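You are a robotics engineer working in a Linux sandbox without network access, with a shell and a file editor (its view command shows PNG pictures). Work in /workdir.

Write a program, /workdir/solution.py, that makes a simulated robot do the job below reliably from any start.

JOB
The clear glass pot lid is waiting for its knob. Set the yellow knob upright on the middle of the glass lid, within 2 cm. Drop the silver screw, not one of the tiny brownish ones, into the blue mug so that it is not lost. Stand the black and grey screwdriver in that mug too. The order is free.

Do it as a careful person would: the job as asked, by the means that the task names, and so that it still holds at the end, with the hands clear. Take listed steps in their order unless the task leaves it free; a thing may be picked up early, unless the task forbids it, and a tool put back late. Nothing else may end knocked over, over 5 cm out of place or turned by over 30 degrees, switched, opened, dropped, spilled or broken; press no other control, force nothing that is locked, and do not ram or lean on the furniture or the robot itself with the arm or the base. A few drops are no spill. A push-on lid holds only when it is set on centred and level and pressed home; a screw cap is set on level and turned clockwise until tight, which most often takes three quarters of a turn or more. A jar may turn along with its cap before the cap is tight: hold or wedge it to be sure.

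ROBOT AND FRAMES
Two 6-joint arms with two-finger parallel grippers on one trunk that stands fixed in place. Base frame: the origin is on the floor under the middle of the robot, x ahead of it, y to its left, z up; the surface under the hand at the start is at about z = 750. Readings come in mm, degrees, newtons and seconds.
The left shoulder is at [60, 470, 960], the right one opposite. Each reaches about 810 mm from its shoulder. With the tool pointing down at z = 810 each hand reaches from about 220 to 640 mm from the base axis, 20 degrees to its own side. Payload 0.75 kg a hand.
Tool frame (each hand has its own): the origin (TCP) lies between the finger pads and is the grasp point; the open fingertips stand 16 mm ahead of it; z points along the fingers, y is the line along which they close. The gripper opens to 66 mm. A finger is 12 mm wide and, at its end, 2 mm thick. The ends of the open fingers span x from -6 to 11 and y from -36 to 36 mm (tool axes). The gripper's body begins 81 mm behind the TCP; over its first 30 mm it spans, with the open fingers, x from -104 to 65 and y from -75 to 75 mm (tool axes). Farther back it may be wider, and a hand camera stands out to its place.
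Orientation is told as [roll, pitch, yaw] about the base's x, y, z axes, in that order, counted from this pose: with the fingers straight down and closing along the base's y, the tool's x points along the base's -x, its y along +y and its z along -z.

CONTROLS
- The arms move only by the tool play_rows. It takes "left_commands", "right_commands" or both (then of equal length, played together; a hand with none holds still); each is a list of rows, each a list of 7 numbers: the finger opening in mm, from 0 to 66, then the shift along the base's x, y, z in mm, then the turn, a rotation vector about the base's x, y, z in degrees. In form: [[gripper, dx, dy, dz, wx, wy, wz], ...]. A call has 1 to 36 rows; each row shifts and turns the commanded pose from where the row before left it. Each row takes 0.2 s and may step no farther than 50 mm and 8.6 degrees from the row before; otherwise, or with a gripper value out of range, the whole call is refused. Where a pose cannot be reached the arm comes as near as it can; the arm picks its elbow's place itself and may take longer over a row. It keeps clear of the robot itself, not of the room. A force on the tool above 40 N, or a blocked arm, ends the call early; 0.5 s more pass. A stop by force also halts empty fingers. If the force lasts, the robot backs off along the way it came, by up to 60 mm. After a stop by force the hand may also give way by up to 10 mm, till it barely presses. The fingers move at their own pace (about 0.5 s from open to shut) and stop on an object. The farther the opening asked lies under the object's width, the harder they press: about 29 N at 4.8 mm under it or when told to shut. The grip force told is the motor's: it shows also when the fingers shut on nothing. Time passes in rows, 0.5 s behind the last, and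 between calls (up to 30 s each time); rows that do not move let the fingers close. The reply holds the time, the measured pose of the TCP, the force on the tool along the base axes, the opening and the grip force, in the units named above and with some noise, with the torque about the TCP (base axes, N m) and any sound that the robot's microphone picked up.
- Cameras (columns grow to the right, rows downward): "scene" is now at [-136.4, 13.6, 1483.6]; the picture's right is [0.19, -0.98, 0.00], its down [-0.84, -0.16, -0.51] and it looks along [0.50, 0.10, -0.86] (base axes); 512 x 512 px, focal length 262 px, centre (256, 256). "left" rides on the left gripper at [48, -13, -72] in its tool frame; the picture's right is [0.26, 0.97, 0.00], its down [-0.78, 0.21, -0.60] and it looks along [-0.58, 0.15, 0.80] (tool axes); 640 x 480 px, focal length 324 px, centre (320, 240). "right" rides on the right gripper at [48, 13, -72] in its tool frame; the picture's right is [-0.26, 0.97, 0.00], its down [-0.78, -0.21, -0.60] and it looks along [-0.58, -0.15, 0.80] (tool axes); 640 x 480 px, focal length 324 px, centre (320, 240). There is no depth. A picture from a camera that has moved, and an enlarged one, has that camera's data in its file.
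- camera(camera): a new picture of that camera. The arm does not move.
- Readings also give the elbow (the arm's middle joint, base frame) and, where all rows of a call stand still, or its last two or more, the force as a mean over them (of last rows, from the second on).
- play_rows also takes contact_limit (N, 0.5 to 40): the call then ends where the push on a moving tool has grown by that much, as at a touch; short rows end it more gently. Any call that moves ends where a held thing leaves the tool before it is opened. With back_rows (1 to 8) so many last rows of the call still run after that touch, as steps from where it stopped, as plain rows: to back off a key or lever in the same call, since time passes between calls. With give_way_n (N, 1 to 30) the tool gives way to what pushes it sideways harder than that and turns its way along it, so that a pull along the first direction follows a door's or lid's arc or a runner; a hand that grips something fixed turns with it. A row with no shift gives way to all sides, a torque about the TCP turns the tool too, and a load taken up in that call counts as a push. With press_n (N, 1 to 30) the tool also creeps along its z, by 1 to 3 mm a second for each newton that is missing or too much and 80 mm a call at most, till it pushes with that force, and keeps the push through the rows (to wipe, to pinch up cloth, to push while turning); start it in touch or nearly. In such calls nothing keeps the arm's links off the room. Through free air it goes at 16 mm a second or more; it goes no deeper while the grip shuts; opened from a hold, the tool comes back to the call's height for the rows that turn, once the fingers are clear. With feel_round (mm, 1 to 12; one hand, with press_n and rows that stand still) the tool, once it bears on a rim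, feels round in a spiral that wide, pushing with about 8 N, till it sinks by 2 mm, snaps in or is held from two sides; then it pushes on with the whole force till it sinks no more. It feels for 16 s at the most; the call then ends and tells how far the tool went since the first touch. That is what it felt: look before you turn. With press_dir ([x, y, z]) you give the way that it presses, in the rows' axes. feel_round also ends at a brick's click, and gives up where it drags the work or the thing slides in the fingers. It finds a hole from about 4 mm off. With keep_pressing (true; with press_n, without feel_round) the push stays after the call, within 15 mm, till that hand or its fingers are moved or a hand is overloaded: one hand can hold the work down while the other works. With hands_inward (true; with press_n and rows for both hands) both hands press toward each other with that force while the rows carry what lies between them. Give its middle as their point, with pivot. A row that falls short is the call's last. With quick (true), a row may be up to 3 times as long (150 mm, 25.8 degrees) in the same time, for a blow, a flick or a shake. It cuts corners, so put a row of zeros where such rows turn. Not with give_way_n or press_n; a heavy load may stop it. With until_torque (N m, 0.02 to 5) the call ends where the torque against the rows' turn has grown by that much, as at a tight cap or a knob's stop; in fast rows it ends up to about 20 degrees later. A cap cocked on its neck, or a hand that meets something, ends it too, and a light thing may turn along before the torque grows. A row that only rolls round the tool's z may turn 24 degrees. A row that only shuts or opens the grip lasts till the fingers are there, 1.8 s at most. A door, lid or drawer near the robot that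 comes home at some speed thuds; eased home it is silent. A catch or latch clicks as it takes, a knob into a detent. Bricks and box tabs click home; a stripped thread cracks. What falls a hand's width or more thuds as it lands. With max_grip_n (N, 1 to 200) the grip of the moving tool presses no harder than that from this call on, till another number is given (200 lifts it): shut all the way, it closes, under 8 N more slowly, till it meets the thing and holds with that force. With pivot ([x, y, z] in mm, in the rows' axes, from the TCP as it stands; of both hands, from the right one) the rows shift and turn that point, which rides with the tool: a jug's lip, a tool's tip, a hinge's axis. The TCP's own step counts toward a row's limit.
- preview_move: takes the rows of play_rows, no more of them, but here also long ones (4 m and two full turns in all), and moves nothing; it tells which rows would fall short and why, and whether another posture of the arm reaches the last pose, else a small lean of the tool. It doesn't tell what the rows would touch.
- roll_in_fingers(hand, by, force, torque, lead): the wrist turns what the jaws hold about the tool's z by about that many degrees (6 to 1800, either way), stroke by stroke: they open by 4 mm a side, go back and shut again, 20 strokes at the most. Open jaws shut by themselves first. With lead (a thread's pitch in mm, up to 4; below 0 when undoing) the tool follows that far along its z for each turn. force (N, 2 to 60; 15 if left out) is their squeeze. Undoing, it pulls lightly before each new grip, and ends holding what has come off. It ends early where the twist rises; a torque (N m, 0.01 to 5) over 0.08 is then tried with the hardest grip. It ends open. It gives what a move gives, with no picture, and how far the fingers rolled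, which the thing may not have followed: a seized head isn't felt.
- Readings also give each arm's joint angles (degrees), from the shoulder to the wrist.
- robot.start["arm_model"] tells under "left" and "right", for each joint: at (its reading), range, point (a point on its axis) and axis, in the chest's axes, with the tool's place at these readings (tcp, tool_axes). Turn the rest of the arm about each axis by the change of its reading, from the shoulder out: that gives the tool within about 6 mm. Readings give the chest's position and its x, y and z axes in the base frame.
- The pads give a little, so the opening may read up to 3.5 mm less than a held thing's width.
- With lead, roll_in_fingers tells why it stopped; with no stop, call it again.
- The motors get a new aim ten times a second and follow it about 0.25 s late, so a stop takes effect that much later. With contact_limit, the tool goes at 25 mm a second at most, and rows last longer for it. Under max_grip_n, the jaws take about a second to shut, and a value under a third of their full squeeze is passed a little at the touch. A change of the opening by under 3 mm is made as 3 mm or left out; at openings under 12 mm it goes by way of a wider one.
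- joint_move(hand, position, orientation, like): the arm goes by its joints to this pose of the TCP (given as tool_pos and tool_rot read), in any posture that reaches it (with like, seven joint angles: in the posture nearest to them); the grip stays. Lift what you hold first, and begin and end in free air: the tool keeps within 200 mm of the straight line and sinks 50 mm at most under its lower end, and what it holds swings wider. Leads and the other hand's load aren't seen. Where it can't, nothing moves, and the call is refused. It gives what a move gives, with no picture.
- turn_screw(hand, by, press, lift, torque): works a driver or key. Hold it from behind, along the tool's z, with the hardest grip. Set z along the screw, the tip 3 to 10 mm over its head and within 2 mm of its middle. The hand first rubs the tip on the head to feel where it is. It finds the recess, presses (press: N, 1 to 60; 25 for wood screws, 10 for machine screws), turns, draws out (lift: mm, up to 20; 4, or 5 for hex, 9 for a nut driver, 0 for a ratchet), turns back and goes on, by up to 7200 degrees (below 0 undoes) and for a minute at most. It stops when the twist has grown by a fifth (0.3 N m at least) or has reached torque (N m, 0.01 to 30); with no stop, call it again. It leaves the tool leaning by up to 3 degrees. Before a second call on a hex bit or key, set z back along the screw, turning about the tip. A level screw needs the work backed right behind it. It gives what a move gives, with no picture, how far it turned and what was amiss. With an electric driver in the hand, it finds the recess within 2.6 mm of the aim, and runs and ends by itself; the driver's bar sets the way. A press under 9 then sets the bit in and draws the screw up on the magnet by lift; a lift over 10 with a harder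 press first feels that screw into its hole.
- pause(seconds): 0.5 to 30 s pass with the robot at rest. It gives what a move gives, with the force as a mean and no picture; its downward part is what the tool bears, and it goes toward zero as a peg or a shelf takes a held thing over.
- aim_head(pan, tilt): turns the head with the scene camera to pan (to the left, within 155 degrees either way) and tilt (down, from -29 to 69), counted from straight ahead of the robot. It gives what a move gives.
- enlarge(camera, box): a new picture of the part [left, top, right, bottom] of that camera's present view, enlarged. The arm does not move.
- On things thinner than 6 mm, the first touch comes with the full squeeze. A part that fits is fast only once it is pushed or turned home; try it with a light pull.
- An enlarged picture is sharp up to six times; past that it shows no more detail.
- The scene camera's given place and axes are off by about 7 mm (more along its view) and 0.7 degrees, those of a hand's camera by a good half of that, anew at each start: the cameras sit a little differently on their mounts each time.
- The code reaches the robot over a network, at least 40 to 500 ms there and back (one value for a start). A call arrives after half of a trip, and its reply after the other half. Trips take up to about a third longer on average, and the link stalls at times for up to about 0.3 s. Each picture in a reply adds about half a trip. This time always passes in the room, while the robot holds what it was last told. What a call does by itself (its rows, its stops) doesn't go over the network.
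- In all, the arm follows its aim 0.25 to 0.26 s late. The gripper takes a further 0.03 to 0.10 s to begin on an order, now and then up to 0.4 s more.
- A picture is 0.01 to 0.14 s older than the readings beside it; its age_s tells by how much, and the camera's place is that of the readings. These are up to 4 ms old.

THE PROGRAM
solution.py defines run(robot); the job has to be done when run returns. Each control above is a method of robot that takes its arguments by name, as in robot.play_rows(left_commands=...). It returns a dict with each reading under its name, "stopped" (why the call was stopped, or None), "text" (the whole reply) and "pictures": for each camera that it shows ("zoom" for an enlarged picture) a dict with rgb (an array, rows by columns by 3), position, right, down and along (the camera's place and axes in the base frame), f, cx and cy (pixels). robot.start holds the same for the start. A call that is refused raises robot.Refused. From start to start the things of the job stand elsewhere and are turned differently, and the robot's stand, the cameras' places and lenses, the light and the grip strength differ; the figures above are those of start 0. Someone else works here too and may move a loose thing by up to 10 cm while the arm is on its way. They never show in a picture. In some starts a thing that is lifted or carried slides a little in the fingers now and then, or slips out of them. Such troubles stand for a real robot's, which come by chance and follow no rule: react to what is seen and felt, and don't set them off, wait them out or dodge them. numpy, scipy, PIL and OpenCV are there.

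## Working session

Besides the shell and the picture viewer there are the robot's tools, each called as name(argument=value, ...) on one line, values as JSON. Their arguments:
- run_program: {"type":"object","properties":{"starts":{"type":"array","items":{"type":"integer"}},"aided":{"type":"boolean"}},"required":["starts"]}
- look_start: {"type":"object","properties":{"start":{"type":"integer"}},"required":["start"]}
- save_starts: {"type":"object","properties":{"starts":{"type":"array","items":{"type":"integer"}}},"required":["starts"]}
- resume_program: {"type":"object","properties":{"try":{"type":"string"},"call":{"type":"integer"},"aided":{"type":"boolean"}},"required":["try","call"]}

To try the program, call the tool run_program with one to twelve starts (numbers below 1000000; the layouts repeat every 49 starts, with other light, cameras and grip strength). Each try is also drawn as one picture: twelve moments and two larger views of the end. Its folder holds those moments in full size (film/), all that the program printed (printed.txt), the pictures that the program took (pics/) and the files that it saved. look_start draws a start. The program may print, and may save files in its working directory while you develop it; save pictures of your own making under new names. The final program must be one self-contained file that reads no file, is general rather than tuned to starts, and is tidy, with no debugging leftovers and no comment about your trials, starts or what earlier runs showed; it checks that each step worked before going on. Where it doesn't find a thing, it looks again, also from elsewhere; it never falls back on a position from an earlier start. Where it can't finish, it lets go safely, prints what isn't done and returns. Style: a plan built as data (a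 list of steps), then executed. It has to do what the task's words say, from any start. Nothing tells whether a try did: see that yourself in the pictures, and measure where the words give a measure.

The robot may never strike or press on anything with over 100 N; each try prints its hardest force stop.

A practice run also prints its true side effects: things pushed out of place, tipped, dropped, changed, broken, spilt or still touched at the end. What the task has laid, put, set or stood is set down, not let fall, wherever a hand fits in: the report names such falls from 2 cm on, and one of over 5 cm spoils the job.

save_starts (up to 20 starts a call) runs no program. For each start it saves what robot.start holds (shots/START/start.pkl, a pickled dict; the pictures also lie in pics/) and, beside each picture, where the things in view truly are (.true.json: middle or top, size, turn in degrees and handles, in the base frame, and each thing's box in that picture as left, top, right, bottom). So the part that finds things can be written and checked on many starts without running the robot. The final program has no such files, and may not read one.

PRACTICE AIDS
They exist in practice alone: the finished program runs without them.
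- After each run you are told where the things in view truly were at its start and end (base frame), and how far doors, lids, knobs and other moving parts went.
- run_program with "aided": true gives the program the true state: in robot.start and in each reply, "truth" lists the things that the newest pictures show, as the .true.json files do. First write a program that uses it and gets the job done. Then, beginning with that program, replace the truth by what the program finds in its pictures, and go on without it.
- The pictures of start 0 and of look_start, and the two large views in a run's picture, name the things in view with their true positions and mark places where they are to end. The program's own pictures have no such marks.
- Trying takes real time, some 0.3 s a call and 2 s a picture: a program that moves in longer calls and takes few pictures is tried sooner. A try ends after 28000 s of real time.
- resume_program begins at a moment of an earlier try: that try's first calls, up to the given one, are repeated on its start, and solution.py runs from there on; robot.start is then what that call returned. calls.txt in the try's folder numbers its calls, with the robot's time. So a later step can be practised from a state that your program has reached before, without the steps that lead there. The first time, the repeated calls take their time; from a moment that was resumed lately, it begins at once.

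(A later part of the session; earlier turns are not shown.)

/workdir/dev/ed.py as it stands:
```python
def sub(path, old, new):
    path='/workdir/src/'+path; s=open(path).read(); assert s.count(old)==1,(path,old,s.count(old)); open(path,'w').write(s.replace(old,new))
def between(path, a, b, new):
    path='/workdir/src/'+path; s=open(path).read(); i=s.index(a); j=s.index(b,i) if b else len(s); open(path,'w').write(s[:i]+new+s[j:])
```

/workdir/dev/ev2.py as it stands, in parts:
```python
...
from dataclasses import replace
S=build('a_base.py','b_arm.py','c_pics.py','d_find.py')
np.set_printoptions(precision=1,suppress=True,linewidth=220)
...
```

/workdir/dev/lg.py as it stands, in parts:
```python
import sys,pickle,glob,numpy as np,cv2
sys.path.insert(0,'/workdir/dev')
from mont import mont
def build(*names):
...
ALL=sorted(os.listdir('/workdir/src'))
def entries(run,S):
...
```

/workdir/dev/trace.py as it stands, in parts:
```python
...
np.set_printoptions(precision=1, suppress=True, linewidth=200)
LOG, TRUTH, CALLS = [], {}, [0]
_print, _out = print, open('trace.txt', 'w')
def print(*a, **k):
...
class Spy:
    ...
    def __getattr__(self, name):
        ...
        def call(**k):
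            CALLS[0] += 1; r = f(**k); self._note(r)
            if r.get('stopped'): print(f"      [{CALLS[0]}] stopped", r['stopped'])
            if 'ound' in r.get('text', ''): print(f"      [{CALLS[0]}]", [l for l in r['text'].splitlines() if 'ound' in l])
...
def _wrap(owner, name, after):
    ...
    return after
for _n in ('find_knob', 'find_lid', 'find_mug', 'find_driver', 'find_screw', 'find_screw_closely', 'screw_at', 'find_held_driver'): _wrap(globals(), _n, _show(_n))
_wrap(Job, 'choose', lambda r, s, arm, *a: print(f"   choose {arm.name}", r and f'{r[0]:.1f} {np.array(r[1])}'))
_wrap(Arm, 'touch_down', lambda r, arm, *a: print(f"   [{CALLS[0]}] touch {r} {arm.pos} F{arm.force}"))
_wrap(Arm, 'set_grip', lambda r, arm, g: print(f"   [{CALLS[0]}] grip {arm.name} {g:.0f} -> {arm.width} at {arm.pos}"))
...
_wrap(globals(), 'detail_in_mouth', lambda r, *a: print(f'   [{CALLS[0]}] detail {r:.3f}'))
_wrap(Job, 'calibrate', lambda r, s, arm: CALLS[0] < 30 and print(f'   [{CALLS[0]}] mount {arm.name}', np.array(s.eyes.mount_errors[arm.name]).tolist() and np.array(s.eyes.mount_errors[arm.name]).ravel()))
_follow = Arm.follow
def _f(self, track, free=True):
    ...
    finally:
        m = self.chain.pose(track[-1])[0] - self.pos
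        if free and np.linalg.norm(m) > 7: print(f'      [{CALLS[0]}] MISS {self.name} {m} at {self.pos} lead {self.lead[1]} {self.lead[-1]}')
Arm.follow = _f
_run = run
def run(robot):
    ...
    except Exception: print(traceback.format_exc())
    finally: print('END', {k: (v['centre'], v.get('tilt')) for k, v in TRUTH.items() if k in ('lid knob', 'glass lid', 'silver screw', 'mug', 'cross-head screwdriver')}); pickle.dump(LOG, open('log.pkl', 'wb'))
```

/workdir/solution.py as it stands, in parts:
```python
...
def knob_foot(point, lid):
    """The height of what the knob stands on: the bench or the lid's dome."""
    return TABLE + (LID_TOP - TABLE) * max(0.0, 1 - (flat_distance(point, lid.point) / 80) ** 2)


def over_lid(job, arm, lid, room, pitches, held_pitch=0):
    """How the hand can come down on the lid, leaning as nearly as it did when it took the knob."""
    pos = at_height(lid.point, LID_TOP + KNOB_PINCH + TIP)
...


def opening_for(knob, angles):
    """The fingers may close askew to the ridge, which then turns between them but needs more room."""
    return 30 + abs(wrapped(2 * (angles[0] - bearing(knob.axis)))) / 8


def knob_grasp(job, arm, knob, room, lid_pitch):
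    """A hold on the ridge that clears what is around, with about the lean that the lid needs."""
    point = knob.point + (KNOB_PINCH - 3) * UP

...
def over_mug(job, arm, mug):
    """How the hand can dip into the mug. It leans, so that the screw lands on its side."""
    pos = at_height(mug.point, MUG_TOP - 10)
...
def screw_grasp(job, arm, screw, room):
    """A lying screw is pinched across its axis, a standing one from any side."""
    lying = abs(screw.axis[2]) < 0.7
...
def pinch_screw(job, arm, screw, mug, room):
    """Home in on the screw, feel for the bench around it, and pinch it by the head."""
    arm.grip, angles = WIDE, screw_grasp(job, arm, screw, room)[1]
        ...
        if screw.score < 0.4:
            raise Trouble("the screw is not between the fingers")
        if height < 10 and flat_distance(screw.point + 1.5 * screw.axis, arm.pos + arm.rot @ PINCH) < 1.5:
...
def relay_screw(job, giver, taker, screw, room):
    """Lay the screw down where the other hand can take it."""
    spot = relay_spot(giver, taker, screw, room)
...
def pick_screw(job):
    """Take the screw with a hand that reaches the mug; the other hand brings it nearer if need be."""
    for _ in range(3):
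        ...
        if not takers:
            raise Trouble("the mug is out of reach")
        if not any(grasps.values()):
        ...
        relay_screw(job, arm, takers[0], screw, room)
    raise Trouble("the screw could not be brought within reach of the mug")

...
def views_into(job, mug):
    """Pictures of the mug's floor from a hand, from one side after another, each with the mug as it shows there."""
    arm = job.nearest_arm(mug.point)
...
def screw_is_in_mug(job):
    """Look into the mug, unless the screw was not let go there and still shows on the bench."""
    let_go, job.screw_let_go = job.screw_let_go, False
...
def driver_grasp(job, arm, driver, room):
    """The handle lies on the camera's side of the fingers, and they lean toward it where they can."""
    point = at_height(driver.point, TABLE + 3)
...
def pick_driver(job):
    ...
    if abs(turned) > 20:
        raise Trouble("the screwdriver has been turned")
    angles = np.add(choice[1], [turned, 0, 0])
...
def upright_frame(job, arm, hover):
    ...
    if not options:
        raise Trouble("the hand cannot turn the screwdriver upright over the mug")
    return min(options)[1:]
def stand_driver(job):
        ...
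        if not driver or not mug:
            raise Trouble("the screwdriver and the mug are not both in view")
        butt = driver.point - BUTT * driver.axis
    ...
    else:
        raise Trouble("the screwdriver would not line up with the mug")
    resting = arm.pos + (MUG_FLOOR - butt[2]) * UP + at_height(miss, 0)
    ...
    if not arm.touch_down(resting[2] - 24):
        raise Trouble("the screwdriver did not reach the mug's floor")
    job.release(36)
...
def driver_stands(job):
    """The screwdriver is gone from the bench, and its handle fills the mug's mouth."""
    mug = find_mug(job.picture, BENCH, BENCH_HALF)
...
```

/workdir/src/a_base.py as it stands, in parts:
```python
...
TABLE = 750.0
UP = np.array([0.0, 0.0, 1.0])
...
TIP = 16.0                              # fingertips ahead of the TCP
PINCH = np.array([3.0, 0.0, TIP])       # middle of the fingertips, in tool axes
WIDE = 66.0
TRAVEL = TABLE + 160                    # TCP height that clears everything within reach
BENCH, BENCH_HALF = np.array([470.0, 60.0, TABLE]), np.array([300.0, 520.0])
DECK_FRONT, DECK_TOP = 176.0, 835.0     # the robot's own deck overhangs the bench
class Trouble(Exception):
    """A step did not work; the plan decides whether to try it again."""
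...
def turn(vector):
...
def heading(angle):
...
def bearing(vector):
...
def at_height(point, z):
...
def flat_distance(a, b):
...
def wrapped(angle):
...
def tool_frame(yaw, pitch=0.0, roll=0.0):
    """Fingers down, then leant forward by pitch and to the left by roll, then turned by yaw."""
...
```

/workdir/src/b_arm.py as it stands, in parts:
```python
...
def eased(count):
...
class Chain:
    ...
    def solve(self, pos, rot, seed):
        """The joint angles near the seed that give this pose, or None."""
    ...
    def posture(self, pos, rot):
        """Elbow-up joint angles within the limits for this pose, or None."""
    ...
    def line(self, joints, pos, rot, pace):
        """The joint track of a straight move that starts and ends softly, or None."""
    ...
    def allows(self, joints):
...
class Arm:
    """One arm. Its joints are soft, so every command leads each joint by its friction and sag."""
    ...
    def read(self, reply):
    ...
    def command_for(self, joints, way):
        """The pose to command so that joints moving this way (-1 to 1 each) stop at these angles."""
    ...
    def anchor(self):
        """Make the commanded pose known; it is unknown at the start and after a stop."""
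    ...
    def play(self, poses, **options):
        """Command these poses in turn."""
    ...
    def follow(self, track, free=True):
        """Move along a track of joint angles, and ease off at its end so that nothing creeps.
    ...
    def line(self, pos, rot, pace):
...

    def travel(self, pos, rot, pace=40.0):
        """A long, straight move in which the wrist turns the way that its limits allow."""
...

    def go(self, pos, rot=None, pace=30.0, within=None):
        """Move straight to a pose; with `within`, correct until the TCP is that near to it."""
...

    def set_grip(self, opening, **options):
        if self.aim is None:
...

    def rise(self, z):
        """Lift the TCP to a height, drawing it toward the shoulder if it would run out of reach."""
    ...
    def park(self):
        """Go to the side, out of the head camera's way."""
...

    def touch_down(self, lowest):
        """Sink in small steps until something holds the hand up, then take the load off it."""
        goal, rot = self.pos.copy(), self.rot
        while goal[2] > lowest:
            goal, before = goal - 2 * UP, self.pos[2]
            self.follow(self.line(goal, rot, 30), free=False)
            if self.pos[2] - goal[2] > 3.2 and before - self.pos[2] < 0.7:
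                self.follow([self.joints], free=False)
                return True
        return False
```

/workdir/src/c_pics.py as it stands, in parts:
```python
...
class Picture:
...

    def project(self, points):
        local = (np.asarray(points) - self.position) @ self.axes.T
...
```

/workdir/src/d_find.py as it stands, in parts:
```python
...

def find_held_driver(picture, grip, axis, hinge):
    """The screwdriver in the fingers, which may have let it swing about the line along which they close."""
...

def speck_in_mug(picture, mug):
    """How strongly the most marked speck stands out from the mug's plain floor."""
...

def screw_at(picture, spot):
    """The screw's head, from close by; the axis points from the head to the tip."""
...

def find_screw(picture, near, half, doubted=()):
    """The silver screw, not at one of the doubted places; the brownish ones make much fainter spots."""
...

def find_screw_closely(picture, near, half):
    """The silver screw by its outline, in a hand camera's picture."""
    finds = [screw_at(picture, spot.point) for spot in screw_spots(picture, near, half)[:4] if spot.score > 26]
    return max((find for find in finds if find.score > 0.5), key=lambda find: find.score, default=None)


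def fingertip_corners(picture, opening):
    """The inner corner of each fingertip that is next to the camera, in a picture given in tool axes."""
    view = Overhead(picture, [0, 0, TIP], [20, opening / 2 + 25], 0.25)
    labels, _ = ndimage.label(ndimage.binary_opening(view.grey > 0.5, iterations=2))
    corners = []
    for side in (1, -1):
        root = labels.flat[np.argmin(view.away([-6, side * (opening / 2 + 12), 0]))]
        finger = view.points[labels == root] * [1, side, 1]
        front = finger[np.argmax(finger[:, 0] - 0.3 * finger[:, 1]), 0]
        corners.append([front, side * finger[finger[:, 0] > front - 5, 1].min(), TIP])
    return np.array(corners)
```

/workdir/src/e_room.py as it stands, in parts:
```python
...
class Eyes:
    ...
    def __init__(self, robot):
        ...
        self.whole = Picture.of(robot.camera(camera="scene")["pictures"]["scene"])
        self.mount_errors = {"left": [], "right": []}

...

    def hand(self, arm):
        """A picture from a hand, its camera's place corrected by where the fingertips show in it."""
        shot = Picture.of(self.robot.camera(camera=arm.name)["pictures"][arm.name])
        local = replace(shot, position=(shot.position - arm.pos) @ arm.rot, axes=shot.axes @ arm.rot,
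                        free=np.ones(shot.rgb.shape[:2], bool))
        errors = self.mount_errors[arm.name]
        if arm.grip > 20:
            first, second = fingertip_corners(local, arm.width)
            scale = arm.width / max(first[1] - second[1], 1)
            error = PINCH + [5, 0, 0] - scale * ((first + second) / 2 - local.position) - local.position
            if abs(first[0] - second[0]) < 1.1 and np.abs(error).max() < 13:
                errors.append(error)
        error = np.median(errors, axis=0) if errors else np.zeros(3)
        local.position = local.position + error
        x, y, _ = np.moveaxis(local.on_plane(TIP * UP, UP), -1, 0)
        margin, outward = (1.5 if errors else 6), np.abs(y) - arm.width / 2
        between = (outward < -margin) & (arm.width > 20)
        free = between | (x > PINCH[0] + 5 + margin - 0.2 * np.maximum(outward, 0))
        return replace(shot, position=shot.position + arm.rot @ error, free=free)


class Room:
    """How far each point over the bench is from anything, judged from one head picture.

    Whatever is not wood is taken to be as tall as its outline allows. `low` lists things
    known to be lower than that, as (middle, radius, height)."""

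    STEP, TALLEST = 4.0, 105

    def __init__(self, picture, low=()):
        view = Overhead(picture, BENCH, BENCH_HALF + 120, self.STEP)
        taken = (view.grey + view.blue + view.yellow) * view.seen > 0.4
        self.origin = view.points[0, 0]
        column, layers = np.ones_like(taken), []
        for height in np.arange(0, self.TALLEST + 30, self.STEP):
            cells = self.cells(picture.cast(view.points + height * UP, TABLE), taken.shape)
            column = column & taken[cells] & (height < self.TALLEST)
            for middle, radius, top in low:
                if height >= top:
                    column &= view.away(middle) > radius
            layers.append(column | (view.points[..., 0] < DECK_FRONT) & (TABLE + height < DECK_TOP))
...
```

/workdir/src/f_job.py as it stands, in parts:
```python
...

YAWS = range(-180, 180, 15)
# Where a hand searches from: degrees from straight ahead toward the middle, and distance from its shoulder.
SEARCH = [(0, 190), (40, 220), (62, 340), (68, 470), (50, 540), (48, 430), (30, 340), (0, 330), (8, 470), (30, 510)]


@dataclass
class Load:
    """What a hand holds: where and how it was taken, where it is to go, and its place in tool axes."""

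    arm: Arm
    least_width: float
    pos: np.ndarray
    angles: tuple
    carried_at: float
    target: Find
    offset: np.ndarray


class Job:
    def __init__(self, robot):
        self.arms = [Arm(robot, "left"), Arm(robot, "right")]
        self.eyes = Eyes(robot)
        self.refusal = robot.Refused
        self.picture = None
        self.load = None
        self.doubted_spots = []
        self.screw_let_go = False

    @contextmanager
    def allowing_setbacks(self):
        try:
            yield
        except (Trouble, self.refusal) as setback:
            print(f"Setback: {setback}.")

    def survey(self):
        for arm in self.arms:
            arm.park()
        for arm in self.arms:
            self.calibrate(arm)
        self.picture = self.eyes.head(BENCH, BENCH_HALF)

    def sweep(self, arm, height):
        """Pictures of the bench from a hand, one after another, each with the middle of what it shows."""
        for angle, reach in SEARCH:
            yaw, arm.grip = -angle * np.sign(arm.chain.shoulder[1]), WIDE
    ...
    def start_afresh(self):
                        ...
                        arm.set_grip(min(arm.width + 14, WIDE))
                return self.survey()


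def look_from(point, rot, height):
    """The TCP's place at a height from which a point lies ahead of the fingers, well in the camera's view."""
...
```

```bash
cd /workdir && python3 - <<'E'
import sys; sys.path.insert(0,'/workdir/dev')
from ed import *
# ---------------- arm
between('b_arm.py','    def travel(self','    def go(self','''    def travel(self, pos, rot):
        goal = self.chain.posture(pos, rot)
        if goal is None:
            raise Trouble(f"the {self.name} arm cannot reach {pos.round()}")
        self.take_posture(goal)

    def take_posture(self, goal):
        """A long, straight move in which the wrist turns the way that its limits allow."""
        shift, change = self.chain.pose(goal)[0] - self.pos, goal - self.joints
        count = int(1.5 * max(np.linalg.norm(shift) / 40, np.abs(change).max() / 7)) + 1
        track = []
        for part in eased(count):
            joints = self.joints + part * change
            straight = self.chain.solve(self.pos + part * shift, self.chain.pose(joints)[1], joints)
            track.append(straight if straight is not None and np.abs(straight - joints).max() < 25 else joints)
        self.follow(track)

''')
between('b_arm.py','    def set_grip','    def rise','''    def set_grip(self, opening):
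        if self.aim is None:
            self.anchor()
        self.grip = float(opening)
        self.play([self.aim] * 3)

    def pinch(self):
        """Shut the fingers while they bear lightly on what is under them."""
        joints = self.line(self.pos - 2 * UP, self.rot, 30)[-1]
        self.play([self.command_for(joints, np.sign(joints - self.joints))] * 2)
        self.set_grip(0)
        self.follow([self.joints], free=False)

''')
between('b_arm.py','    def touch_down',None,'''    def touch_down(self, lowest):
        """Sink in small steps until something holds the hand up, then take the load off it."""
        goal, rot, heights = self.pos.copy(), self.rot, [np.inf, self.pos[2]]
        while goal[2] > lowest:
            goal = goal - 2 * UP
            self.follow(self.line(goal, rot, 30), free=False)
            heights.append(self.pos[2])
            if self.pos[2] - goal[2] > 5 and heights[-3] - heights[-1] < 1.4:
                self.follow([self.joints], free=False)
                return True
        return False
''')
# ---------------- finders
between('d_find.py','def find_held_driver','def speck_in_mug','''def find_held_driver(picture, backdrop, grip, axis, hinge):
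    """The screwdriver in the fingers, which may have let it swing about the line along which they close.

    `backdrop` is the same scene without it: where that is grey too, the change in brightness counts."""
    view, behind = (Overhead(shown, grip, 260, 1.5) for shown in (picture, backdrop))
    change = ramp(np.abs(np.log((view.rgb.mean(-1) + 8) / (behind.rgb.mean(-1) + 8))), 0.2, 0.4)
    colour = view.grey * np.where(grown(behind.grey > 0.4, 1), change, 1)
    axes = [turn(hinge * angle) @ axis for angle in range(-24, 49, 2)]
    return view.match(colour, DRIVER, axes, 5, reach=45).if_fits(0.3, 0.5)


''')
between('d_find.py','def screw_at','def find_screw(','''def screw_stances(picture, spot):
    """The screw's head from close by, were it standing on its tip, on its head, or lying.

    The axis points from the head to the tip."""
    lying = [0.986 * axis - 0.167 * UP for axis in level_axes(0, 180, 10)]
    views = [Overhead(picture, picture.cast(spot, TABLE + height), 28, 0.25) for height in (13.3, 1.8, 3.8)]
    return [view.match(view.grey, SCREW, axes, 1.5, reach=16) for view, axes in zip(views, ([-UP], [UP], lying))]


''')
between('d_find.py','def find_screw_closely',None,'''def find_screw_closely(picture, near, half):
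    """The silver screw by its outline, in a hand camera's picture."""
    spots = [spot.point for spot in screw_spots(picture, near, half)[:4] if spot.score > 26]
    finds = [find for spot in spots for find in screw_stances(picture, spot) if find.score > 0.5]
    return max(finds, key=lambda find: find.score, default=None)


class ScrewFollower:
    """A finder that keeps to a screw already found, and judges its stance from all pictures together."""

    def __init__(self):
        self.evidence = np.zeros(3)

    def __call__(self, picture, near, half=None):
        finds = screw_stances(picture, near)
        self.evidence += [find.score for find in finds]
        return finds[np.argmax(self.evidence)].if_fits(0.3, 0.5)


def fingertip_corners(view, fingers):
    """The inner corner of each wide open fingertip that is next to the camera, from their mask in a view."""
    labels, _ = ndimage.label(ndimage.binary_opening(fingers, iterations=2))
    corners = []
    for side in (1, -1):
        root = labels.flat[np.argmin(view.away([-6, side * (WIDE / 2 + 12), 0]))]
        finger = view.points[labels == root] * [1, side, 1]
        front = finger[np.argmax(finger[:, 0] - 0.3 * finger[:, 1]), 0]
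        corners.append([front, side * finger[finger[:, 0] > front - 5, 1].min(), TIP])
    return np.array(corners)
''')
# ---------------- eyes, room
sub('e_room.py','''        self.mount_errors = {"left": [], "right": []}''','''        self.mount_errors = {}''')
between('e_room.py','    def hand(self',None,'''    def hand(self, arm):
        """A picture from a hand, with its fingers masked out once its camera's true place is known."""
        shot = Picture.of(self.robot.camera(camera=arm.name)["pictures"][arm.name])
        if arm not in self.mount_errors:
            return replace(shot, free=np.ones(shot.rgb.shape[:2], bool))
        shot.position = shot.position + arm.rot @ self.mount_errors[arm]
        x, y, _ = np.moveaxis(shot.in_frame(arm.pos, arm.rot).on_plane(TIP * UP, UP), -1, 0)
        outward = np.abs(y) - arm.width / 2
        between = (outward < -1.5) & (arm.width > 20)
        return replace(shot, free=between | (x > PINCH[0] + 6.5 - 0.2 * np.maximum(outward, 0)))

    def calibrate(self, arm, pictures):
        """Learn a hand camera's true place from the fingertips: they stay grey while the background changes."""
        fingers, error = True, np.zeros(3)
        for count, picture in enumerate(pictures, 1):
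            local = picture.in_frame(arm.pos, arm.rot)
            view = Overhead(local, TIP * UP, [20, WIDE / 2 + 25], 0.25)
            fingers = fingers & (view.grey > 0.5)
            first, second = fingertip_corners(view, fingers)
            scale = arm.width / max(first[1] - second[1], 1)
            found = PINCH + [5, 0, 0] - scale * ((first + second) / 2 - local.position) - local.position
            if count >= 3 and abs(first[0] - second[0]) < 1.5 and np.abs(found).max() < 16:
                error = found
                break
        self.mount_errors[arm] = error


class Room:
    """How far each point over the bench is from anything, judged from one head picture.

    Whatever is not wood is taken to be as tall as its outline allows, except for the lid with
    its knob, and for `cleared`: circles (middle, radius) around what is to be gripped."""

    STEP, TALLEST = 4.0, 105

    def __init__(self, picture, lid, cleared):
        view = Overhead(picture, BENCH, BENCH_HALF + 120, self.STEP)
        taken = (view.grey + view.blue + view.yellow) * view.seen > 0.4
        ceiling = np.full(taken.shape, self.TALLEST)
        if lid:
            ceiling = np.where(view.away(lid.point) < 92, 6 + 44 * ramp(view.away(lid.point), 85, 30), ceiling)
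        for middle, radius in cleared:
            ceiling[view.away(middle) < radius] = 0
        self.origin = view.points[0, 0]
        column, layers = np.ones_like(taken), []
        for height in np.arange(0, self.TALLEST + 60, self.STEP):
            cells = self.cells(picture.cast(view.points + height * UP, TABLE), taken.shape)
            column = column & taken[cells] & (height < ceiling)
            layers.append(column)
        self.distance = ndimage.distance_transform_edt(~np.dstack(layers)) * self.STEP

    def align(self, surveyed, seen):
        """Shift the room so that a thing of the survey lies where a hand has seen it."""
        self.origin = self.origin + at_height(seen.point - surveyed.point, 0)

    def cells(self, points, shape):
        index = np.round((points - self.origin) / self.STEP).astype(int)
        return tuple(np.clip(index[..., k], 0, length - 1) for k, length in enumerate(shape))

    def clearance(self, points):
        deck = np.linalg.norm(np.maximum(points[..., ::2] - [DECK_FRONT, DECK_TOP], 0), axis=-1)
        return np.minimum(self.distance[self.cells(points, self.distance.shape)], deck)

    def crowding(self, pos, rot, opening):
        """A cost that grows as the gripper in this pose comes near things."""
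        gaps = self.clearance(pos + gripper_points(opening) @ rot.T)
        return float(12 * (ramp(gaps, 24, 0) ** 2).sum())
''')
sub('c_pics.py','''    def project(self''','''    def in_frame(self, origin, rot):
        """The same picture, with its camera told in another frame."""
        return replace(self, position=(self.position - origin) @ rot, axes=self.axes @ rot)

    def project(self''')
# ---------------- job
between('f_job.py','@dataclass\nclass Load',None,'''@dataclass
class Load:
    """What a hand holds: where and how it was taken, where it is to go, and its place in tool axes."""

    arm: Arm
    least_width: float
    pos: np.ndarray
    angles: tuple
    lifted: np.ndarray      # the joint angles at carrying height
    target: Find
    offset: np.ndarray


class Job:
    def __init__(self, robot):
        self.arms = [Arm(robot, "left"), Arm(robot, "right")]
        self.eyes = Eyes(robot)
        self.refusal = robot.Refused
        self.picture = None
        self.load = None
        self.approaches, self.failed_approaches = [], []
        self.doubted_spots = []
        self.screw_let_go = False

    @contextmanager
    def allowing_setbacks(self):
        """Report what goes wrong and carry on; the approach that led to it is shunned from then on."""
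        self.approaches = []
        try:
            yield
        except (Trouble, self.refusal) as setback:
            print(f"Setback: {setback}.")
            self.failed_approaches += self.approaches[-1:]

    def survey(self):
        for arm in self.arms:
            arm.park()
        for arm in self.arms:
            if arm not in self.eyes.mount_errors:
                self.eyes.calibrate(arm, (picture for picture, _ in self.sweep(arm, 270)))
                arm.park()
        self.picture = self.eyes.head(BENCH, BENCH_HALF)

    def sweep(self, arm, height):
        """Pictures of the bench from a hand, one after another, each with the middle of what it shows."""
        for angle, reach in SEARCH:
            yaw, arm.grip = -angle * np.sign(arm.chain.shoulder[1]), WIDE
            spot = at_height(arm.chain.shoulder + reach * heading(yaw), TABLE + height)
            arm.rise(spot[2])
            arm.travel(spot, tool_frame(yaw, 0 if reach < 450 else 15))
            yield self.eyes.hand(arm), spot + 80 * heading(yaw)

    def locate(self, finder, what, closely=None):
        """Find a thing in the last survey; failing that, search the bench with the hands' cameras.

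        A small thing has a finder of its own for that, and is sought from lower down."""
        find = finder(self.picture, BENCH, BENCH_HALF)
        for arm in self.arms:
            if not find:
                views = self.sweep(arm, 165 if closely else 270)
                find = next(filter(None, ((closely or finder)(*view, 200) for view in views)), None)
                arm.park()
        if not find:
            raise Trouble(f"the {what} is nowhere to be seen")
        return find

    def nearest_arm(self, point):
        return min(self.arms, key=lambda arm: flat_distance(arm.chain.shoulder, point))

    def room(self, *cleared):
        return Room(self.picture, find_lid(self.picture, BENCH, BENCH_HALF), cleared)

    def choose(self, arm, pos, choices, cost, slack, hover=TRAVEL):
        """The cheapest (cost, angles) with which the arm can bring the TCP down onto a place, or None.

        The arm should have `slack` to spare in its reach; doing with less costs more."""
        azimuth = bearing(pos - arm.chain.shoulder)
        shunned = [yaw for place, yaw in self.failed_approaches if flat_distance(place, pos) < 60]
        ranked = []
        for angles in choices:
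            price = cost(angles) + (wrapped(angles[0] - azimuth) / 90) ** 2
            price += sum(4 for yaw in shunned if abs(wrapped(angles[0] - yaw)) < 25)
            ranked += [(price, slack, angles), (price + 30, slack / 3, angles)]
        for price, spare, angles in sorted(ranked):
            rot, far = tool_frame(*angles), pos + spare * heading(azimuth)
            postures = (arm.chain.posture(point, rot) for point in (far, look_from(far, rot, hover), pos))
            if all(joints is not None and abs(joints[5]) < 166 and joints[4] > 15 for joints in postures):
                return price, angles
        return None

    def home_in(self, arm, finder, what, find, angles, heights, aside=0):
        """Look at a thing from each height in turn, and return where it is by the arm's own readings.

        The hand keeps the thing `aside` by that much toward its camera. If the thing has been moved,
        a loaded hand follows it; an empty one must plan its grasp anew."""
        self.approaches.append((find.point, angles[0]))
        arm.rise(min(heights[0], TRAVEL))
        rot, move, allowed = tool_frame(*angles), arm.travel, 55
        for height in heights:
            for _ in range(3 if self.load else 1):
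                move(look_from(find.point - aside * rot[:, 0], rot, height), rot)
                self.check_load()
                before, find = find, finder(self.eyes.hand(arm), find.point, 170 if self.load else 80)
                if not find or flat_distance(find.point, before.point) < allowed:
                    break
            if not find or flat_distance(find.point, before.point) >= allowed:
                raise Trouble(f"the {what} is not where it was")
            move, allowed = arm.go, 20
        return find

    def take(self, arm, what, find, target, widths, angles, carried_at):
        """Feel for what is under the open fingers, shut them, and lift the thing."""
        if not arm.touch_down(arm.pos[2] - 28):
            raise Trouble(f"the fingers found nothing under the {what}")
        arm.pinch()
        if not widths[0] < arm.width < widths[1]:
            raise Trouble(f"the fingers missed the {what}")
        offset = (find.point - arm.pos) @ arm.rot * [1, 0, 1]
        self.load = Load(arm, widths[0], arm.pos, angles, arm.joints, target, offset)
        arm.go(arm.pos + 25 * UP, pace=8)
        self.check_load()
        arm.rise(carried_at)
        self.load.lifted = arm.joints

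    def check_load(self):
        if self.load and self.load.arm.width < self.load.least_width:
            self.load = None
            raise Trouble("the load slipped out of the fingers")

    def release(self, opening):
        self.check_load()
        self.load.arm.set_grip(opening)
        self.load = None

    def lay_down(self, pos, rot):
        """Lower the load until it rests, let go, and draw the hand back."""
        arm = self.load.arm
        arm.go(pos + 28 * UP, rot)
        arm.go(pos + 12 * UP, rot, pace=10, within=3)
        self.check_load()
        if not arm.touch_down(pos[2] - 30):
            raise Trouble("nothing was there to set the load on")
        self.release(arm.width + 20)
        arm.go(arm.pos - 40 * arm.rot[:, 2], pace=12)

    def put_back(self, as_last_resort):
        """Set the load down where it was taken from or, as a last resort, right under the hand."""
        load, arm = self.load, self.load.arm
        arm.set_grip(0)
        self.check_load()
        if as_last_resort:
            arm.touch_down(TABLE)
            return self.release(WIDE)
        arm.rise(arm.chain.pose(load.lifted)[0][2])
        arm.take_posture(load.lifted)
        self.lay_down(load.pos, tool_frame(*load.angles))

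    def start_afresh(self):
        """Get both hands empty and clear of the bench, and survey it. False if that can't be done."""
        for attempt in range(6):
            with self.allowing_setbacks():
                if self.load:
                    self.put_back(as_last_resort=attempt > 2)
                for arm in self.arms:
                    if arm.grip == 0:
                        arm.set_grip(min(arm.width + 14, WIDE))
                self.survey()
                return True
        return False


def look_from(point, rot, height):
    """The TCP's place at a height from which a point lies ahead of the fingers, well in the camera's view."""
    back = (height - point[2]) / -rot[2, 2]
    return at_height(point - back * rot[:, 2] + 0.15 * back * rot[:, 0], height)


def pinching(point, rot):
    """The TCP's place that puts the middle of the fingertips at a point."""
    return point - rot @ PINCH


def leaning(angles):
    return (angles[1] / 10) ** 2 + 2 * (angles[2] / 10) ** 2


def chosen(choice, what):
    """The angles of a choice that must have succeeded."""
    if not choice:
        raise Trouble(f"the {what} is out of reach")
    return choice[1]
''')
sub('f_job.py','''YAWS = range(-180, 180, 15)
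''','''YAWS = range(-180, 180, 15)
SURVEYED, SEEN = 42, 15     # reach to spare toward a place known from the head's camera, or from the hand's
''')
E
cat > src/g_steps.py <<'E'


# ---------------------------------------------------------------- the knob

KNOB_CARRY = TABLE + 72
KNOB_PINCH = 7.0       # height of the fingertips over the knob's foot
KNOB_TILT = 10         # how far from level the knob may be as it is set down


def knob_foot(point, lid):
    """The height of what the knob stands on: the bench or the lid's dome."""
    return TABLE + (LID_TOP - TABLE) * max(0.0, 1 - (flat_distance(point, lid.point) / 80) ** 2)


def over_lid(job, arm, lid, room, pitches, held_pitch, slack):
    """How the hand can come down on the lid, leaning as nearly as it did when it took the knob."""
    pos = at_height(lid.point, LID_TOP + KNOB_PINCH + TIP)

    def cost(angles):
        return ((angles[1] - held_pitch) / 5) ** 2 + room.crowding(pos, tool_frame(*angles), 36)

    return chosen(job.choose(arm, pos, product(YAWS, pitches, [0]), cost, slack, KNOB_CARRY + 25), "lid")


def opening_for(knob, angles):
    """The fingers may close askew to the ridge, which then turns between them but needs more room."""
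    return 30 + abs(wrapped(2 * (angles[0] - bearing(knob.axis)))) / 8


def knob_grasp(job, arm, knob, room, lid_pitch, slack):
    """A hold on the ridge that clears what is around, with about the lean that the lid needs."""
    point = knob.point + (KNOB_PINCH - 3) * UP

    def cost(angles):
        rot, opening = tool_frame(*angles), opening_for(knob, angles)
        mismatch = max(lid_pitch - angles[1], 0) / 3
        crowding = room.crowding(pinching(point, rot), rot, opening + 6)
        return leaning(angles) + ((opening - 30) / 4) ** 2 + mismatch ** 2 + crowding

    yaws = [bearing(knob.axis) + turned + off for turned in (0, 180) for off in range(-45, 46, 15)]
    choices = product(yaws, range(lid_pitch - KNOB_TILT, lid_pitch + 21, 5), [-10, 0, 10])
    return chosen(job.choose(arm, point + TIP * UP, choices, cost, slack), "knob")


def pick_knob(job):
    lid, surveyed = job.locate(find_lid, "lid"), job.locate(find_knob, "knob")
    foot = knob_foot(job.picture.cast(surveyed.point, LID_TOP - 5), lid)
    surveyed.point = job.picture.cast(surveyed.point, foot + 3)
    room = job.room((surveyed.point, 45), (lid.point, 92))
    arm, finder = job.nearest_arm(lid.point), partial(find_knob, foot=foot)
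    lid_pitch = over_lid(job, arm, lid, room, range(0, 41, 5), 0, SURVEYED)[1]
    arm.grip = WIDE
    angles = knob_grasp(job, arm, surveyed, room, lid_pitch, SURVEYED)
    knob = job.home_in(arm, finder, "knob", surveyed, angles, [TRAVEL])
    room.align(surveyed, knob)
    angles = knob_grasp(job, arm, knob, room, lid_pitch, SEEN)
    knob = job.home_in(arm, finder, "knob", knob, angles, [foot + 120, foot + 62])
    rot, arm.grip = tool_frame(*angles), opening_for(knob, angles)
    pos = pinching(at_height(knob.point, foot + KNOB_PINCH + 15 * abs(rot[2, 1])), rot)
    arm.go(pos + 22 * UP, rot, within=2)
    arm.go(pos + 7 * UP, rot, pace=10, within=2)
    job.take(arm, "knob", replace(knob, point=at_height(knob.point, foot)), lid, (6, 22), angles, KNOB_CARRY)


def set_knob(job):
    arm, surveyed, pitch = job.load.arm, job.load.target, job.load.angles[1]
    room, pitches = job.room((surveyed.point, 92)), range(pitch - KNOB_TILT, pitch + KNOB_TILT + 1, 5)
    finder, lid = partial(find_lid, scales=(1.0, 1.02)), surveyed
    for slack in (SURVEYED, SEEN):
        angles = over_lid(job, arm, lid, room, pitches, pitch, slack)
        before, lid = lid, job.home_in(arm, finder, "lid", lid, angles, [KNOB_CARRY + 4], aside=-20)
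        room.align(before, lid)
    rot = tool_frame(*angles)
    job.lay_down(at_height(lid.point, LID_TOP) - rot @ job.load.offset, rot)


def knob_is_set(job):
    lid = find_lid(job.picture, BENCH, BENCH_HALF)
    knob = lid and find_knob(job.picture, lid.point, 80, LID_TOP)
    return bool(knob) and knob.score > 0.6 and flat_distance(knob.point, lid.point) < 13


# ---------------------------------------------------------------- the screw

SCREW_OPENING = 28.0
SCREW_LOOK = TRAVEL - 15
RELAY_CARRY = TABLE + 70
INTO_MUG = MUG_TOP - 38     # height of the fingertips when the screw is let go


def over_mug(job, arm, mug, slack):
    """How the hand can dip into the mug. It leans, so that the screw lands on its side."""
    pos = at_height(mug.point, MUG_TOP - 10)
    return job.choose(arm, pos, product(YAWS, [14, 20, 26], [0]), leaning, slack, MUG_TOP + 90)


def screw_grasp(job, arm, screw, room, slack):
    """A lying screw is pinched across its axis, a standing one from any side."""
    lying = abs(screw.axis[2]) < 0.7
    yaws = [bearing(screw.axis) + turned + off for turned in (0, 180) for off in (-12, 0, 12)] if lying else YAWS
    point = at_height(screw.point, TABLE)

    def cost(angles):
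        rot = tool_frame(*angles)
        askew = (wrapped(2 * (angles[0] - bearing(screw.axis))) / 24) ** 2 + abs(angles[2]) if lying else 0
        return leaning(angles) + askew + room.crowding(pinching(point, rot), rot, SCREW_OPENING)

    choices = product(yaws, [-20, -10, 0, 8, 16, 24], [-14, -7, 0, 7, 14])
    return job.choose(arm, point + TIP * UP, choices, cost, slack)


def pinch_screw(job, arm, surveyed, angles, room, mug, carried_at):
    """Home in on the screw, feel for the bench around it, and pinch it by the head."""
    arm.grip = WIDE
    job.doubted_spots.append(surveyed.point)
    screw = job.home_in(arm, find_screw_closely, "screw", surveyed, angles, [SCREW_LOOK])
    job.doubted_spots.pop()
    room.align(surveyed, screw)
    angles = chosen(screw_grasp(job, arm, screw, room, SEEN), "screw")
    rot, follower, arm.grip = tool_frame(*angles), ScrewFollower(), SCREW_OPENING
    screw = job.home_in(arm, find_screw_closely, "screw", screw, angles, [SCREW_LOOK], aside=15)
    screw = job.home_in(arm, follower, "screw", screw, angles, [TABLE + 95, TABLE + 55], aside=12)
    lowest = TABLE + SCREW_OPENING / 2 * abs(rot[2, 1]) + 5 * abs(rot[2, 0])
    for height in (20, 7, 7, 7, 7):
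        middle = screw.point + 1.5 * screw.axis
        arm.go(pinching(at_height(middle, lowest + height), rot), rot, pace=12, within=1.5)
        screw = follower(job.eyes.hand(arm), screw.point)
        if not screw:
            raise Trouble("the screw is not between the fingers")
        if height < 10 and flat_distance(screw.point + 1.5 * screw.axis, arm.pos + arm.rot @ PINCH) < 1.5:
            break
    job.take(arm, "screw", screw, mug, (1.5, 17), angles, carried_at)


def relay_spot(giver, taker, room):
    """A roomy place nearby, with a clear way there, that both hands reach with upright fingers."""
    def cost(spot):
        beside, above = room.clearance(spot + np.array([[0, 0, -TIP], [0, 0, 70]]))
        on_the_way = room.clearance(np.linspace(giver.pos, at_height(spot, RELAY_CARRY), 12))
        crowding = 4 * ramp(beside, 55, 15) ** 2 + 2 * ramp(above, 120, 50) ** 2 + ramp(on_the_way, 60, 20).sum()
        stretch = sum(ramp(flat_distance(spot, arm.chain.shoulder), limit, limit + 40) ** 2
                      for arm, limit in ((giver, 570), (taker, 535)))
        return crowding + 2 * stretch + flat_distance(spot, giver.pos) / 600

    return min((np.array([x, y, TABLE + TIP]) for x in range(240, 460, 20) for y in range(-100, 101, 20)), key=cost)


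def relay_screw(job, giver, taker, room):
    """Lay the screw down where the other hand can take it."""
    spot = relay_spot(giver, taker, room)

    def cost(angles):
        return leaning(angles) + room.crowding(spot, tool_frame(*angles), 30)

    rot = tool_frame(*chosen(job.choose(giver, spot, product(YAWS, [0, 8, 16], [0]), cost, 0), "other hand"))
    giver.travel(at_height(spot, RELAY_CARRY), rot)
    job.lay_down(spot + 2 * UP, rot)
    job.survey()


def pick_screw(job):
    """Take the screw with a hand that reaches the mug; the other hand brings it nearer if need be."""
    for _ in range(4):
        mug = job.locate(find_mug, "mug")
        takers = [arm for arm in job.arms if over_mug(job, arm, mug, SURVEYED)]
        if not takers:
            raise Trouble("the mug is out of reach")
        screw = job.locate(partial(find_screw, doubted=job.doubted_spots), "silver screw", find_screw_closely)
        room = job.room((screw.point, 14))
        grasps = {arm: grasp for arm in job.arms if (grasp := screw_grasp(job, arm, screw, room, SURVEYED))}
        if not grasps:
            job.doubted_spots.append(screw.point)
            continue
        arm = min(grasps, key=lambda arm: grasps[arm][0] + 25 * (arm not in takers))
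        pinch_screw(job, arm, screw, grasps[arm][1], room, mug, SCREW_LOOK if arm in takers else RELAY_CARRY)
        if arm in takers:
            return
        relay_screw(job, arm, takers[0], room)
    raise Trouble("the screw could not be brought within reach of the mug")


def drop_screw(job):
    arm, mug = job.load.arm, job.load.target
    for slack, height in ((SURVEYED, MUG_TOP + 90), (SEEN, MUG_TOP + 45)):
        angles = chosen(over_mug(job, arm, mug, slack), "mug")
        mug = job.home_in(arm, find_mug, "mug", mug, angles, [height])
    rot = tool_frame(*angles)
    along = rot[:, 2] / -rot[2, 2]
    outside = pinching(mug.point - 16 * along, rot)
    arm.go(outside, rot, within=3)
    arm.go(pinching(mug.point + (MUG_TOP - INTO_MUG) * along, rot), rot, pace=12)
    job.release(arm.width + 9)
    job.screw_let_go = True
    arm.go(outside, rot, pace=15)


def views_into(job, mug):
    """Pictures of the mug's floor from a hand, from one side after another, each with the mug as it shows there."""
    arm = job.nearest_arm(mug.point)
    arm.grip, azimuth = WIDE, bearing(mug.point - arm.chain.shoulder)
    for yaw in azimuth + np.array([0, 70, -70, 140, -140]):
        frames = [turn(lean * heading(azimuth - 90)) @ tool_frame(yaw) for lean in range(0, 31, 10)]
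        poses = [(at_height(mug.point - rot @ [22, 0, -72], MUG_TOP + 45), rot) for rot in frames]
        pose = next((pose for pose in poses if arm.chain.posture(*pose) is not None), None)
        if pose:
            arm.travel(*pose)
            picture = job.eyes.hand(arm)
            if seen := find_mug(picture, mug.point, 100):
                mug = seen
                yield picture, mug


def screw_is_in_mug(job):
    """Look into the mug, unless the screw was not let go there and still shows on the bench."""
    let_go, job.screw_let_go = job.screw_let_go, False
    if not let_go and find_screw(job.picture, BENCH, BENCH_HALF, job.doubted_spots):
        return False
    shows = any(speck_in_mug(*view) > 0.09 for view in views_into(job, job.locate(find_mug, "mug")))
    job.survey()
    return shows


# ---------------------------------------------------------------- the screwdriver

DRIVER_LEAN = 8.0
DRIVER_CARRY = TRAVEL + 20


def driver_grasp(job, arm, driver, room, slack):
    """The handle lies on the camera's side of the fingers, and they lean toward it where they can."""
    point = at_height(driver.point, TABLE + 3)

    def cost(angles):
        rot = tool_frame(*angles)
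        askew = (angles[0] - bearing(driver.axis)) / 4
        return leaning(np.add(angles, [0, 20, 0])) + askew ** 2 + room.crowding(pinching(point, rot), rot, 30)

    choices = product(bearing(driver.axis) + np.array([-14, 0, 14]), range(-20, 11, 5), range(-30, 31, 10))
    return chosen(job.choose(arm, point + TIP * UP, choices, cost, slack), "screwdriver")


def pick_driver(job):
    mug, surveyed = job.locate(find_mug, "mug"), job.locate(find_driver, "screwdriver")
    arm = job.nearest_arm(mug.point)
    room = job.room(*[(surveyed.point + along * surveyed.axis, 12) for along in range(-24, 80, 12)])
    arm.grip = WIDE
    angles = driver_grasp(job, arm, surveyed, room, SURVEYED)
    driver = job.home_in(arm, find_driver, "screwdriver", surveyed, angles, [TRAVEL])
    if driver.axis @ surveyed.axis < np.cos(np.radians(20)):
        raise Trouble("the screwdriver has been turned")
    room.align(surveyed, driver)
    angles = driver_grasp(job, arm, driver, room, SEEN)
    rot, arm.grip = tool_frame(*angles), 30
    driver = job.home_in(arm, find_driver, "screwdriver", driver, angles, [TABLE + 120, TABLE + 62])
    lowest = TABLE + 15 * abs(rot[2, 1]) + 5 * abs(rot[2, 0])
    centre = driver.point + rot[:, 2] * (driver.point[2] - lowest) / -rot[2, 2]
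    arm.go(pinching(centre + 20 * UP, rot), rot, within=3)
    arm.go(pinching(centre + 7 * UP, rot), rot, pace=10, within=2)
    job.take(arm, "screwdriver", driver, mug, (1.5, 12), angles, DRIVER_CARRY)


def upright_frame(job, arm, hover):
    """The hand's yaw and frame that hold the screwdriver handle down, leaning a little away from the hand.

    The hand comes from the side: that keeps its wrist from straightening and the head camera's view free."""
    azimuth, view = bearing(hover - arm.chain.shoulder), bearing(hover - job.picture.position)
    options = []
    for yaw in azimuth + np.arange(-60, 61, 10):
        rot = tool_frame(yaw, 90 - DRIVER_LEAN + job.load.angles[1])
        track = [arm.joints]
        for pos in (hover, at_height(hover, MUG_FLOOR + BUTT), hover - 80 * rot[:, 2]):
            leg = track and arm.chain.line(track[-1], pos, rot, 30)
            track = leg and track + leg
        if track and all(arm.chain.allows(joints) or joints[2] <= arm.joints[2] for joints in track):
            straightest = min(abs(joints[4]) for joints in track)
            cost = 8 * ramp(straightest, 35, 10) ** 2 + ((abs(wrapped(yaw - view)) - 80) / 25) ** 2
            options.append((cost + ((yaw - azimuth) / 60) ** 2, yaw, rot))
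    if not options:
        raise Trouble("the hand cannot turn the screwdriver upright over the mug")
    return min(options)[1:]


def stand_driver(job):
    arm, mug, load = job.load.arm, job.load.target, job.load
    axis = tool_frame(*load.angles).T @ heading(load.angles[0])
    hover = at_height(mug.point, MUG_TOP + BUTT + 28)
    yaw, rot = upright_frame(job, arm, hover)
    wanted = turn(DRIVER_LEAN * heading(yaw + 90)) @ UP
    arm.go(hover - rot @ load.offset + BUTT * at_height(wanted, 0), rot, pace=22)
    for _ in range(6):
        job.check_load()
        picture = job.eyes.head(mug.point + 75 * UP, 90)
        grip = arm.pos + arm.rot @ load.offset
        driver = find_held_driver(picture, job.picture, grip, arm.rot @ axis, arm.rot[:, 1])
        mug = find_mug(picture, mug.point, 150)
        if not driver or not mug:
            raise Trouble("the screwdriver and the mug are not both in view")
        butt = driver.point - BUTT * driver.axis
        miss = at_height(mug.point - 4 * heading(yaw), MUG_TOP + 28) - butt
        swing = np.degrees(np.cross(driver.axis, wanted) @ rot[:, 1])
        if flat_distance(miss, [0, 0]) < 5 and abs(swing) < 9:
            break
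        righting = turn(swing * (abs(swing) >= 9) * rot[:, 1])
        held, rot = arm.pos - butt, righting @ rot
        arm.go(butt + miss + righting @ held, rot, within=2.5)
    else:
        raise Trouble("the screwdriver would not line up with the mug")
    resting = arm.pos + (MUG_FLOOR - butt[2]) * UP + at_height(miss, 0)
    arm.go(at_height(resting, arm.pos[2] - 45), rot, pace=10)
    arm.go(resting + 24 * UP, rot, pace=12, within=3)
    job.check_load()
    if not arm.touch_down(resting[2] - 30):
        raise Trouble("the screwdriver did not reach the mug's floor")
    job.release(36)
    arm.go(arm.pos - 60 * rot[:, 2], pace=10)
    arm.go(at_height(arm.pos - 30 * rot[:, 2], TABLE + 280))


def driver_stands(job):
    """The screwdriver is gone from the bench, and its handle fills the mug's mouth."""
    mug = find_mug(job.picture, BENCH, BENCH_HALF)
    return bool(mug) and detail_in_mouth(job.picture, mug) > 0.075 and not find_driver(job.picture, BENCH, BENCH_HALF)
E
cat > src/h_plan.py <<'E'


# ---------------------------------------------------------------- the plan

@dataclass
class Step:
    goal: str
    pick: callable
    place: callable
    is_done: callable


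KNOB_STEP = Step("the knob stands on the middle of the lid", pick_knob, set_knob, knob_is_set)
PLAN = [
    KNOB_STEP,
    Step("the silver screw is in the mug", pick_screw, drop_screw, screw_is_in_mug),
    Step("the screwdriver stands in the mug", pick_driver, stand_driver, driver_stands),
]
ATTEMPTS = 7


def carry_out(job, step):
    """Try a step until a fresh look shows that it is done."""
    for _ in range(ATTEMPTS):
        if not job.ready:
            break
        with job.allowing_setbacks():
            step.pick(job)
            step.place(job)
        job.start_afresh()
        with job.allowing_setbacks():
            if job.ready and step.is_done(job):
                return True
    return False


def run(robot):
    job = Job(robot)
    job.start_afresh()
    done = {step.goal: carry_out(job, step) for step in PLAN}
    if job.ready and not knob_is_set(job):
        done[KNOB_STEP.goal] = carry_out(job, KNOB_STEP)
    for goal, reached in done.items():
        print(("Done: " if reached else "NOT done: ") + goal)
E
python3 - <<'E'
import sys; sys.path.insert(0,'/workdir/dev')
from ed import *
sub('f_job.py','''        self.picture = None
''','''        self.picture = None
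        self.ready = False
''')
sub('f_job.py','''and survey it. False if that can't be done."""
''','''and survey it; `ready` tells whether that worked."""
        self.ready = False
''')
sub('f_job.py','''                self.survey()
                return True
        return False
''','''                self.survey()
                self.ready = True
                return
''')
s=open('/workdir/dev/trace.py').read()
s=s.replace("'screw_at', ","")
i=s.index("_wrap(Job, 'calibrate'"); j=s.index("\n",i)
s=s[:i]+"""_wrap(Eyes, 'calibrate', lambda r, s, arm, *a: print(f'   [{CALLS[0]}] mount {arm.name}', s.mount_errors[arm]))
_wrap(ScrewFollower, '__call__', lambda r, s, *a: print(f"   [{CALLS[0]}] follow", r and f"{r.point} ax {r.axis} s{r.score:.2f}", s.evidence.round(2).tolist()))"""+s[j:]
s=s.replace("""        m = self.chain.pose(track[-1])[0] - self.pos
""","""        m = self.chain.pose(track[-1])[0] - self.pos
        if not free: STEPS.append(f'{self.pos[2]:.1f}/{-m[2]:.0f}/{self.force[2]:.0f}')
""").replace("LOG, TRUTH, CALLS = [], {}, [0]","LOG, TRUTH, CALLS, STEPS = [], {}, [0], []")
s=s.replace("""{arm.pos} F{arm.force}"))""","""{arm.pos} z/lag/F", *STEPS[-7:]) or STEPS.clear())""")
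s=s.replace("""stopped", r['stopped'])""","""stopped", r['stopped'][:80], {k: r[k] for k in r if k.endswith(('t_force', 'tool_pos', 'angles'))})""")
open('/workdir/dev/trace.py','w').write(s)
E
./mk.sh dev/trace.py; cat > /tmp/t.py <<'E'
import sys; sys.path.insert(0,'/workdir/dev')
from lg import *
S=build(*ALL)
np.set_printoptions(precision=2,suppress=True,linewidth=220)
for run in ['017_start%d'%i for i in (28,13,14,17,20,6)]:
  back=None; 
  tr=[l for l in open(f'/workdir/runs/{run}/trace.txt') if 'find_held' in l]
  for call,who,P,A,T in entries(run,S):
    if A: continue
    if P.rgb.shape[1]>1100: back=P; continue
    t=T['cross-head screwdriver']; c=np.array(t['centre'],float)
    yaw=63; ax=S.turn(8*S.heading(yaw+90))@S.UP
    print(run,call,S.find_held_driver(P,back,c+31*ax,ax,S.heading(yaw+90)),[l.strip()[-60:] for l in tr if f'[{call}]' in l])
E
python3 /tmp/t.py | cut -c1-230
```

```text
1329 solution.py
017_start28 266 Find(point=array([ 538.46, -159.66, 1025.7 ]), axis=array([0.05, 0.09, 0.99]), score=0.5924429297447205, in_view=0.9666157960891724) ['[266] find_held_driver None']
017_start28 310 Find(point=array([ 535.96, -160.66, 1023.7 ]), axis=array([-0.03, -0.06,  1.  ]), score=0.6955739259719849, in_view=0.9997946619987488) ['[310] find_held_driver None']
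017_start28 356 Find(point=array([ 535.96, -158.16, 1024.7 ]), axis=array([-0.02, -0.03,  1.  ]), score=0.7138278484344482, in_view=0.9957385063171387) ['[356] find_held_driver None']
017_start13 207 Find(point=array([ 500.96, -211.66, 1031.7 ]), axis=array([0.06, 0.12, 0.99]), score=0.576427161693573, in_view=0.9090789556503296) ['d_driver [ 506.3 -214.7 1021.3] ax [0.  0.1 1. ] s0.54 v0.98']
017_start13 209 Find(point=array([ 475.96, -190.66, 1025.7 ]), axis=array([0.06, 0.12, 0.99]), score=0.7350773215293884, in_view=1.0) ['d_driver [ 487.  -194.9 1016.8] ax [0.  0.1 1. ] s0.61 v1.00']
017_start13 211 Find(point=array([ 468.46, -189.66, 1027.7 ]), axis=array([0.06, 0.12, 0.99]), score=0.719505250453949, in_view=1.0) ['d_driver [ 480.7 -194.1 1017.9] ax [0.  0.1 1. ] s0.61 v1.00']
017_start14 194 Find(point=array([ 435.96, -193.66, 1010.7 ]), axis=array([0.09, 0.19, 0.98]), score=0.7445670962333679, in_view=1.0) ['d_driver [ 429.  -191.5 1018.7] ax [0.1 0.2 1. ] s0.71 v1.00']
017_start14 198 Find(point=array([ 448.46, -184.66, 1005.7 ]), axis=array([0.09, 0.19, 0.98]), score=0.7276694178581238, in_view=1.0) ['d_driver [ 436.9 -180.9 1013.3] ax [0.1 0.2 1. ] s0.67 v1.00']
017_start17 372 Find(point=array([ 530.96, -121.66, 1026.7 ]), axis=array([0.08, 0.15, 0.98]), score=0.6812692880630493, in_view=0.9999999403953552) ['d_driver [ 538.2 -124.9 1018.6] ax [0.1 0.1 1. ] s0.37 v1.00']
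017_start20 188 Find(point=array([ 443.46, -100.16, 1017.7 ]), axis=array([0.09, 0.19, 0.98]), score=0.5783525705337524, in_view=0.9999999403953552) ['d_driver [ 442.3 -101.  1016.8] ax [0.1 0.2 1. ] s0.41 v1.00']
017_start20 190 Find(point=array([ 456.46, -107.16, 1016.7 ]), axis=array([0.09, 0.19, 0.98]), score=0.563837468624115, in_view=0.9999999403953552) ['d_driver [ 455.  -108.1 1015.7] ax [0.1 0.2 1. ] s0.38 v1.00']
017_start6 301 Find(point=array([ 527.96, -181.16, 1014.7 ]), axis=array([0.06, 0.12, 0.99]), score=0.7223107814788818, in_view=1.0) ['d_driver [ 526.2 -183.3 1017.4] ax [0.  0.1 1. ] s0.43 v1.00']
017_start6 305 Find(point=array([ 526.96, -158.16, 1013.7 ]), axis=array([0.06, 0.12, 0.99]), score=0.7465877532958984, in_view=0.9999999403953552) ['d_driver [ 522.6 -158.  1017.1] ax [0.1 0.1 1. ] s0.41 v1.00']
```

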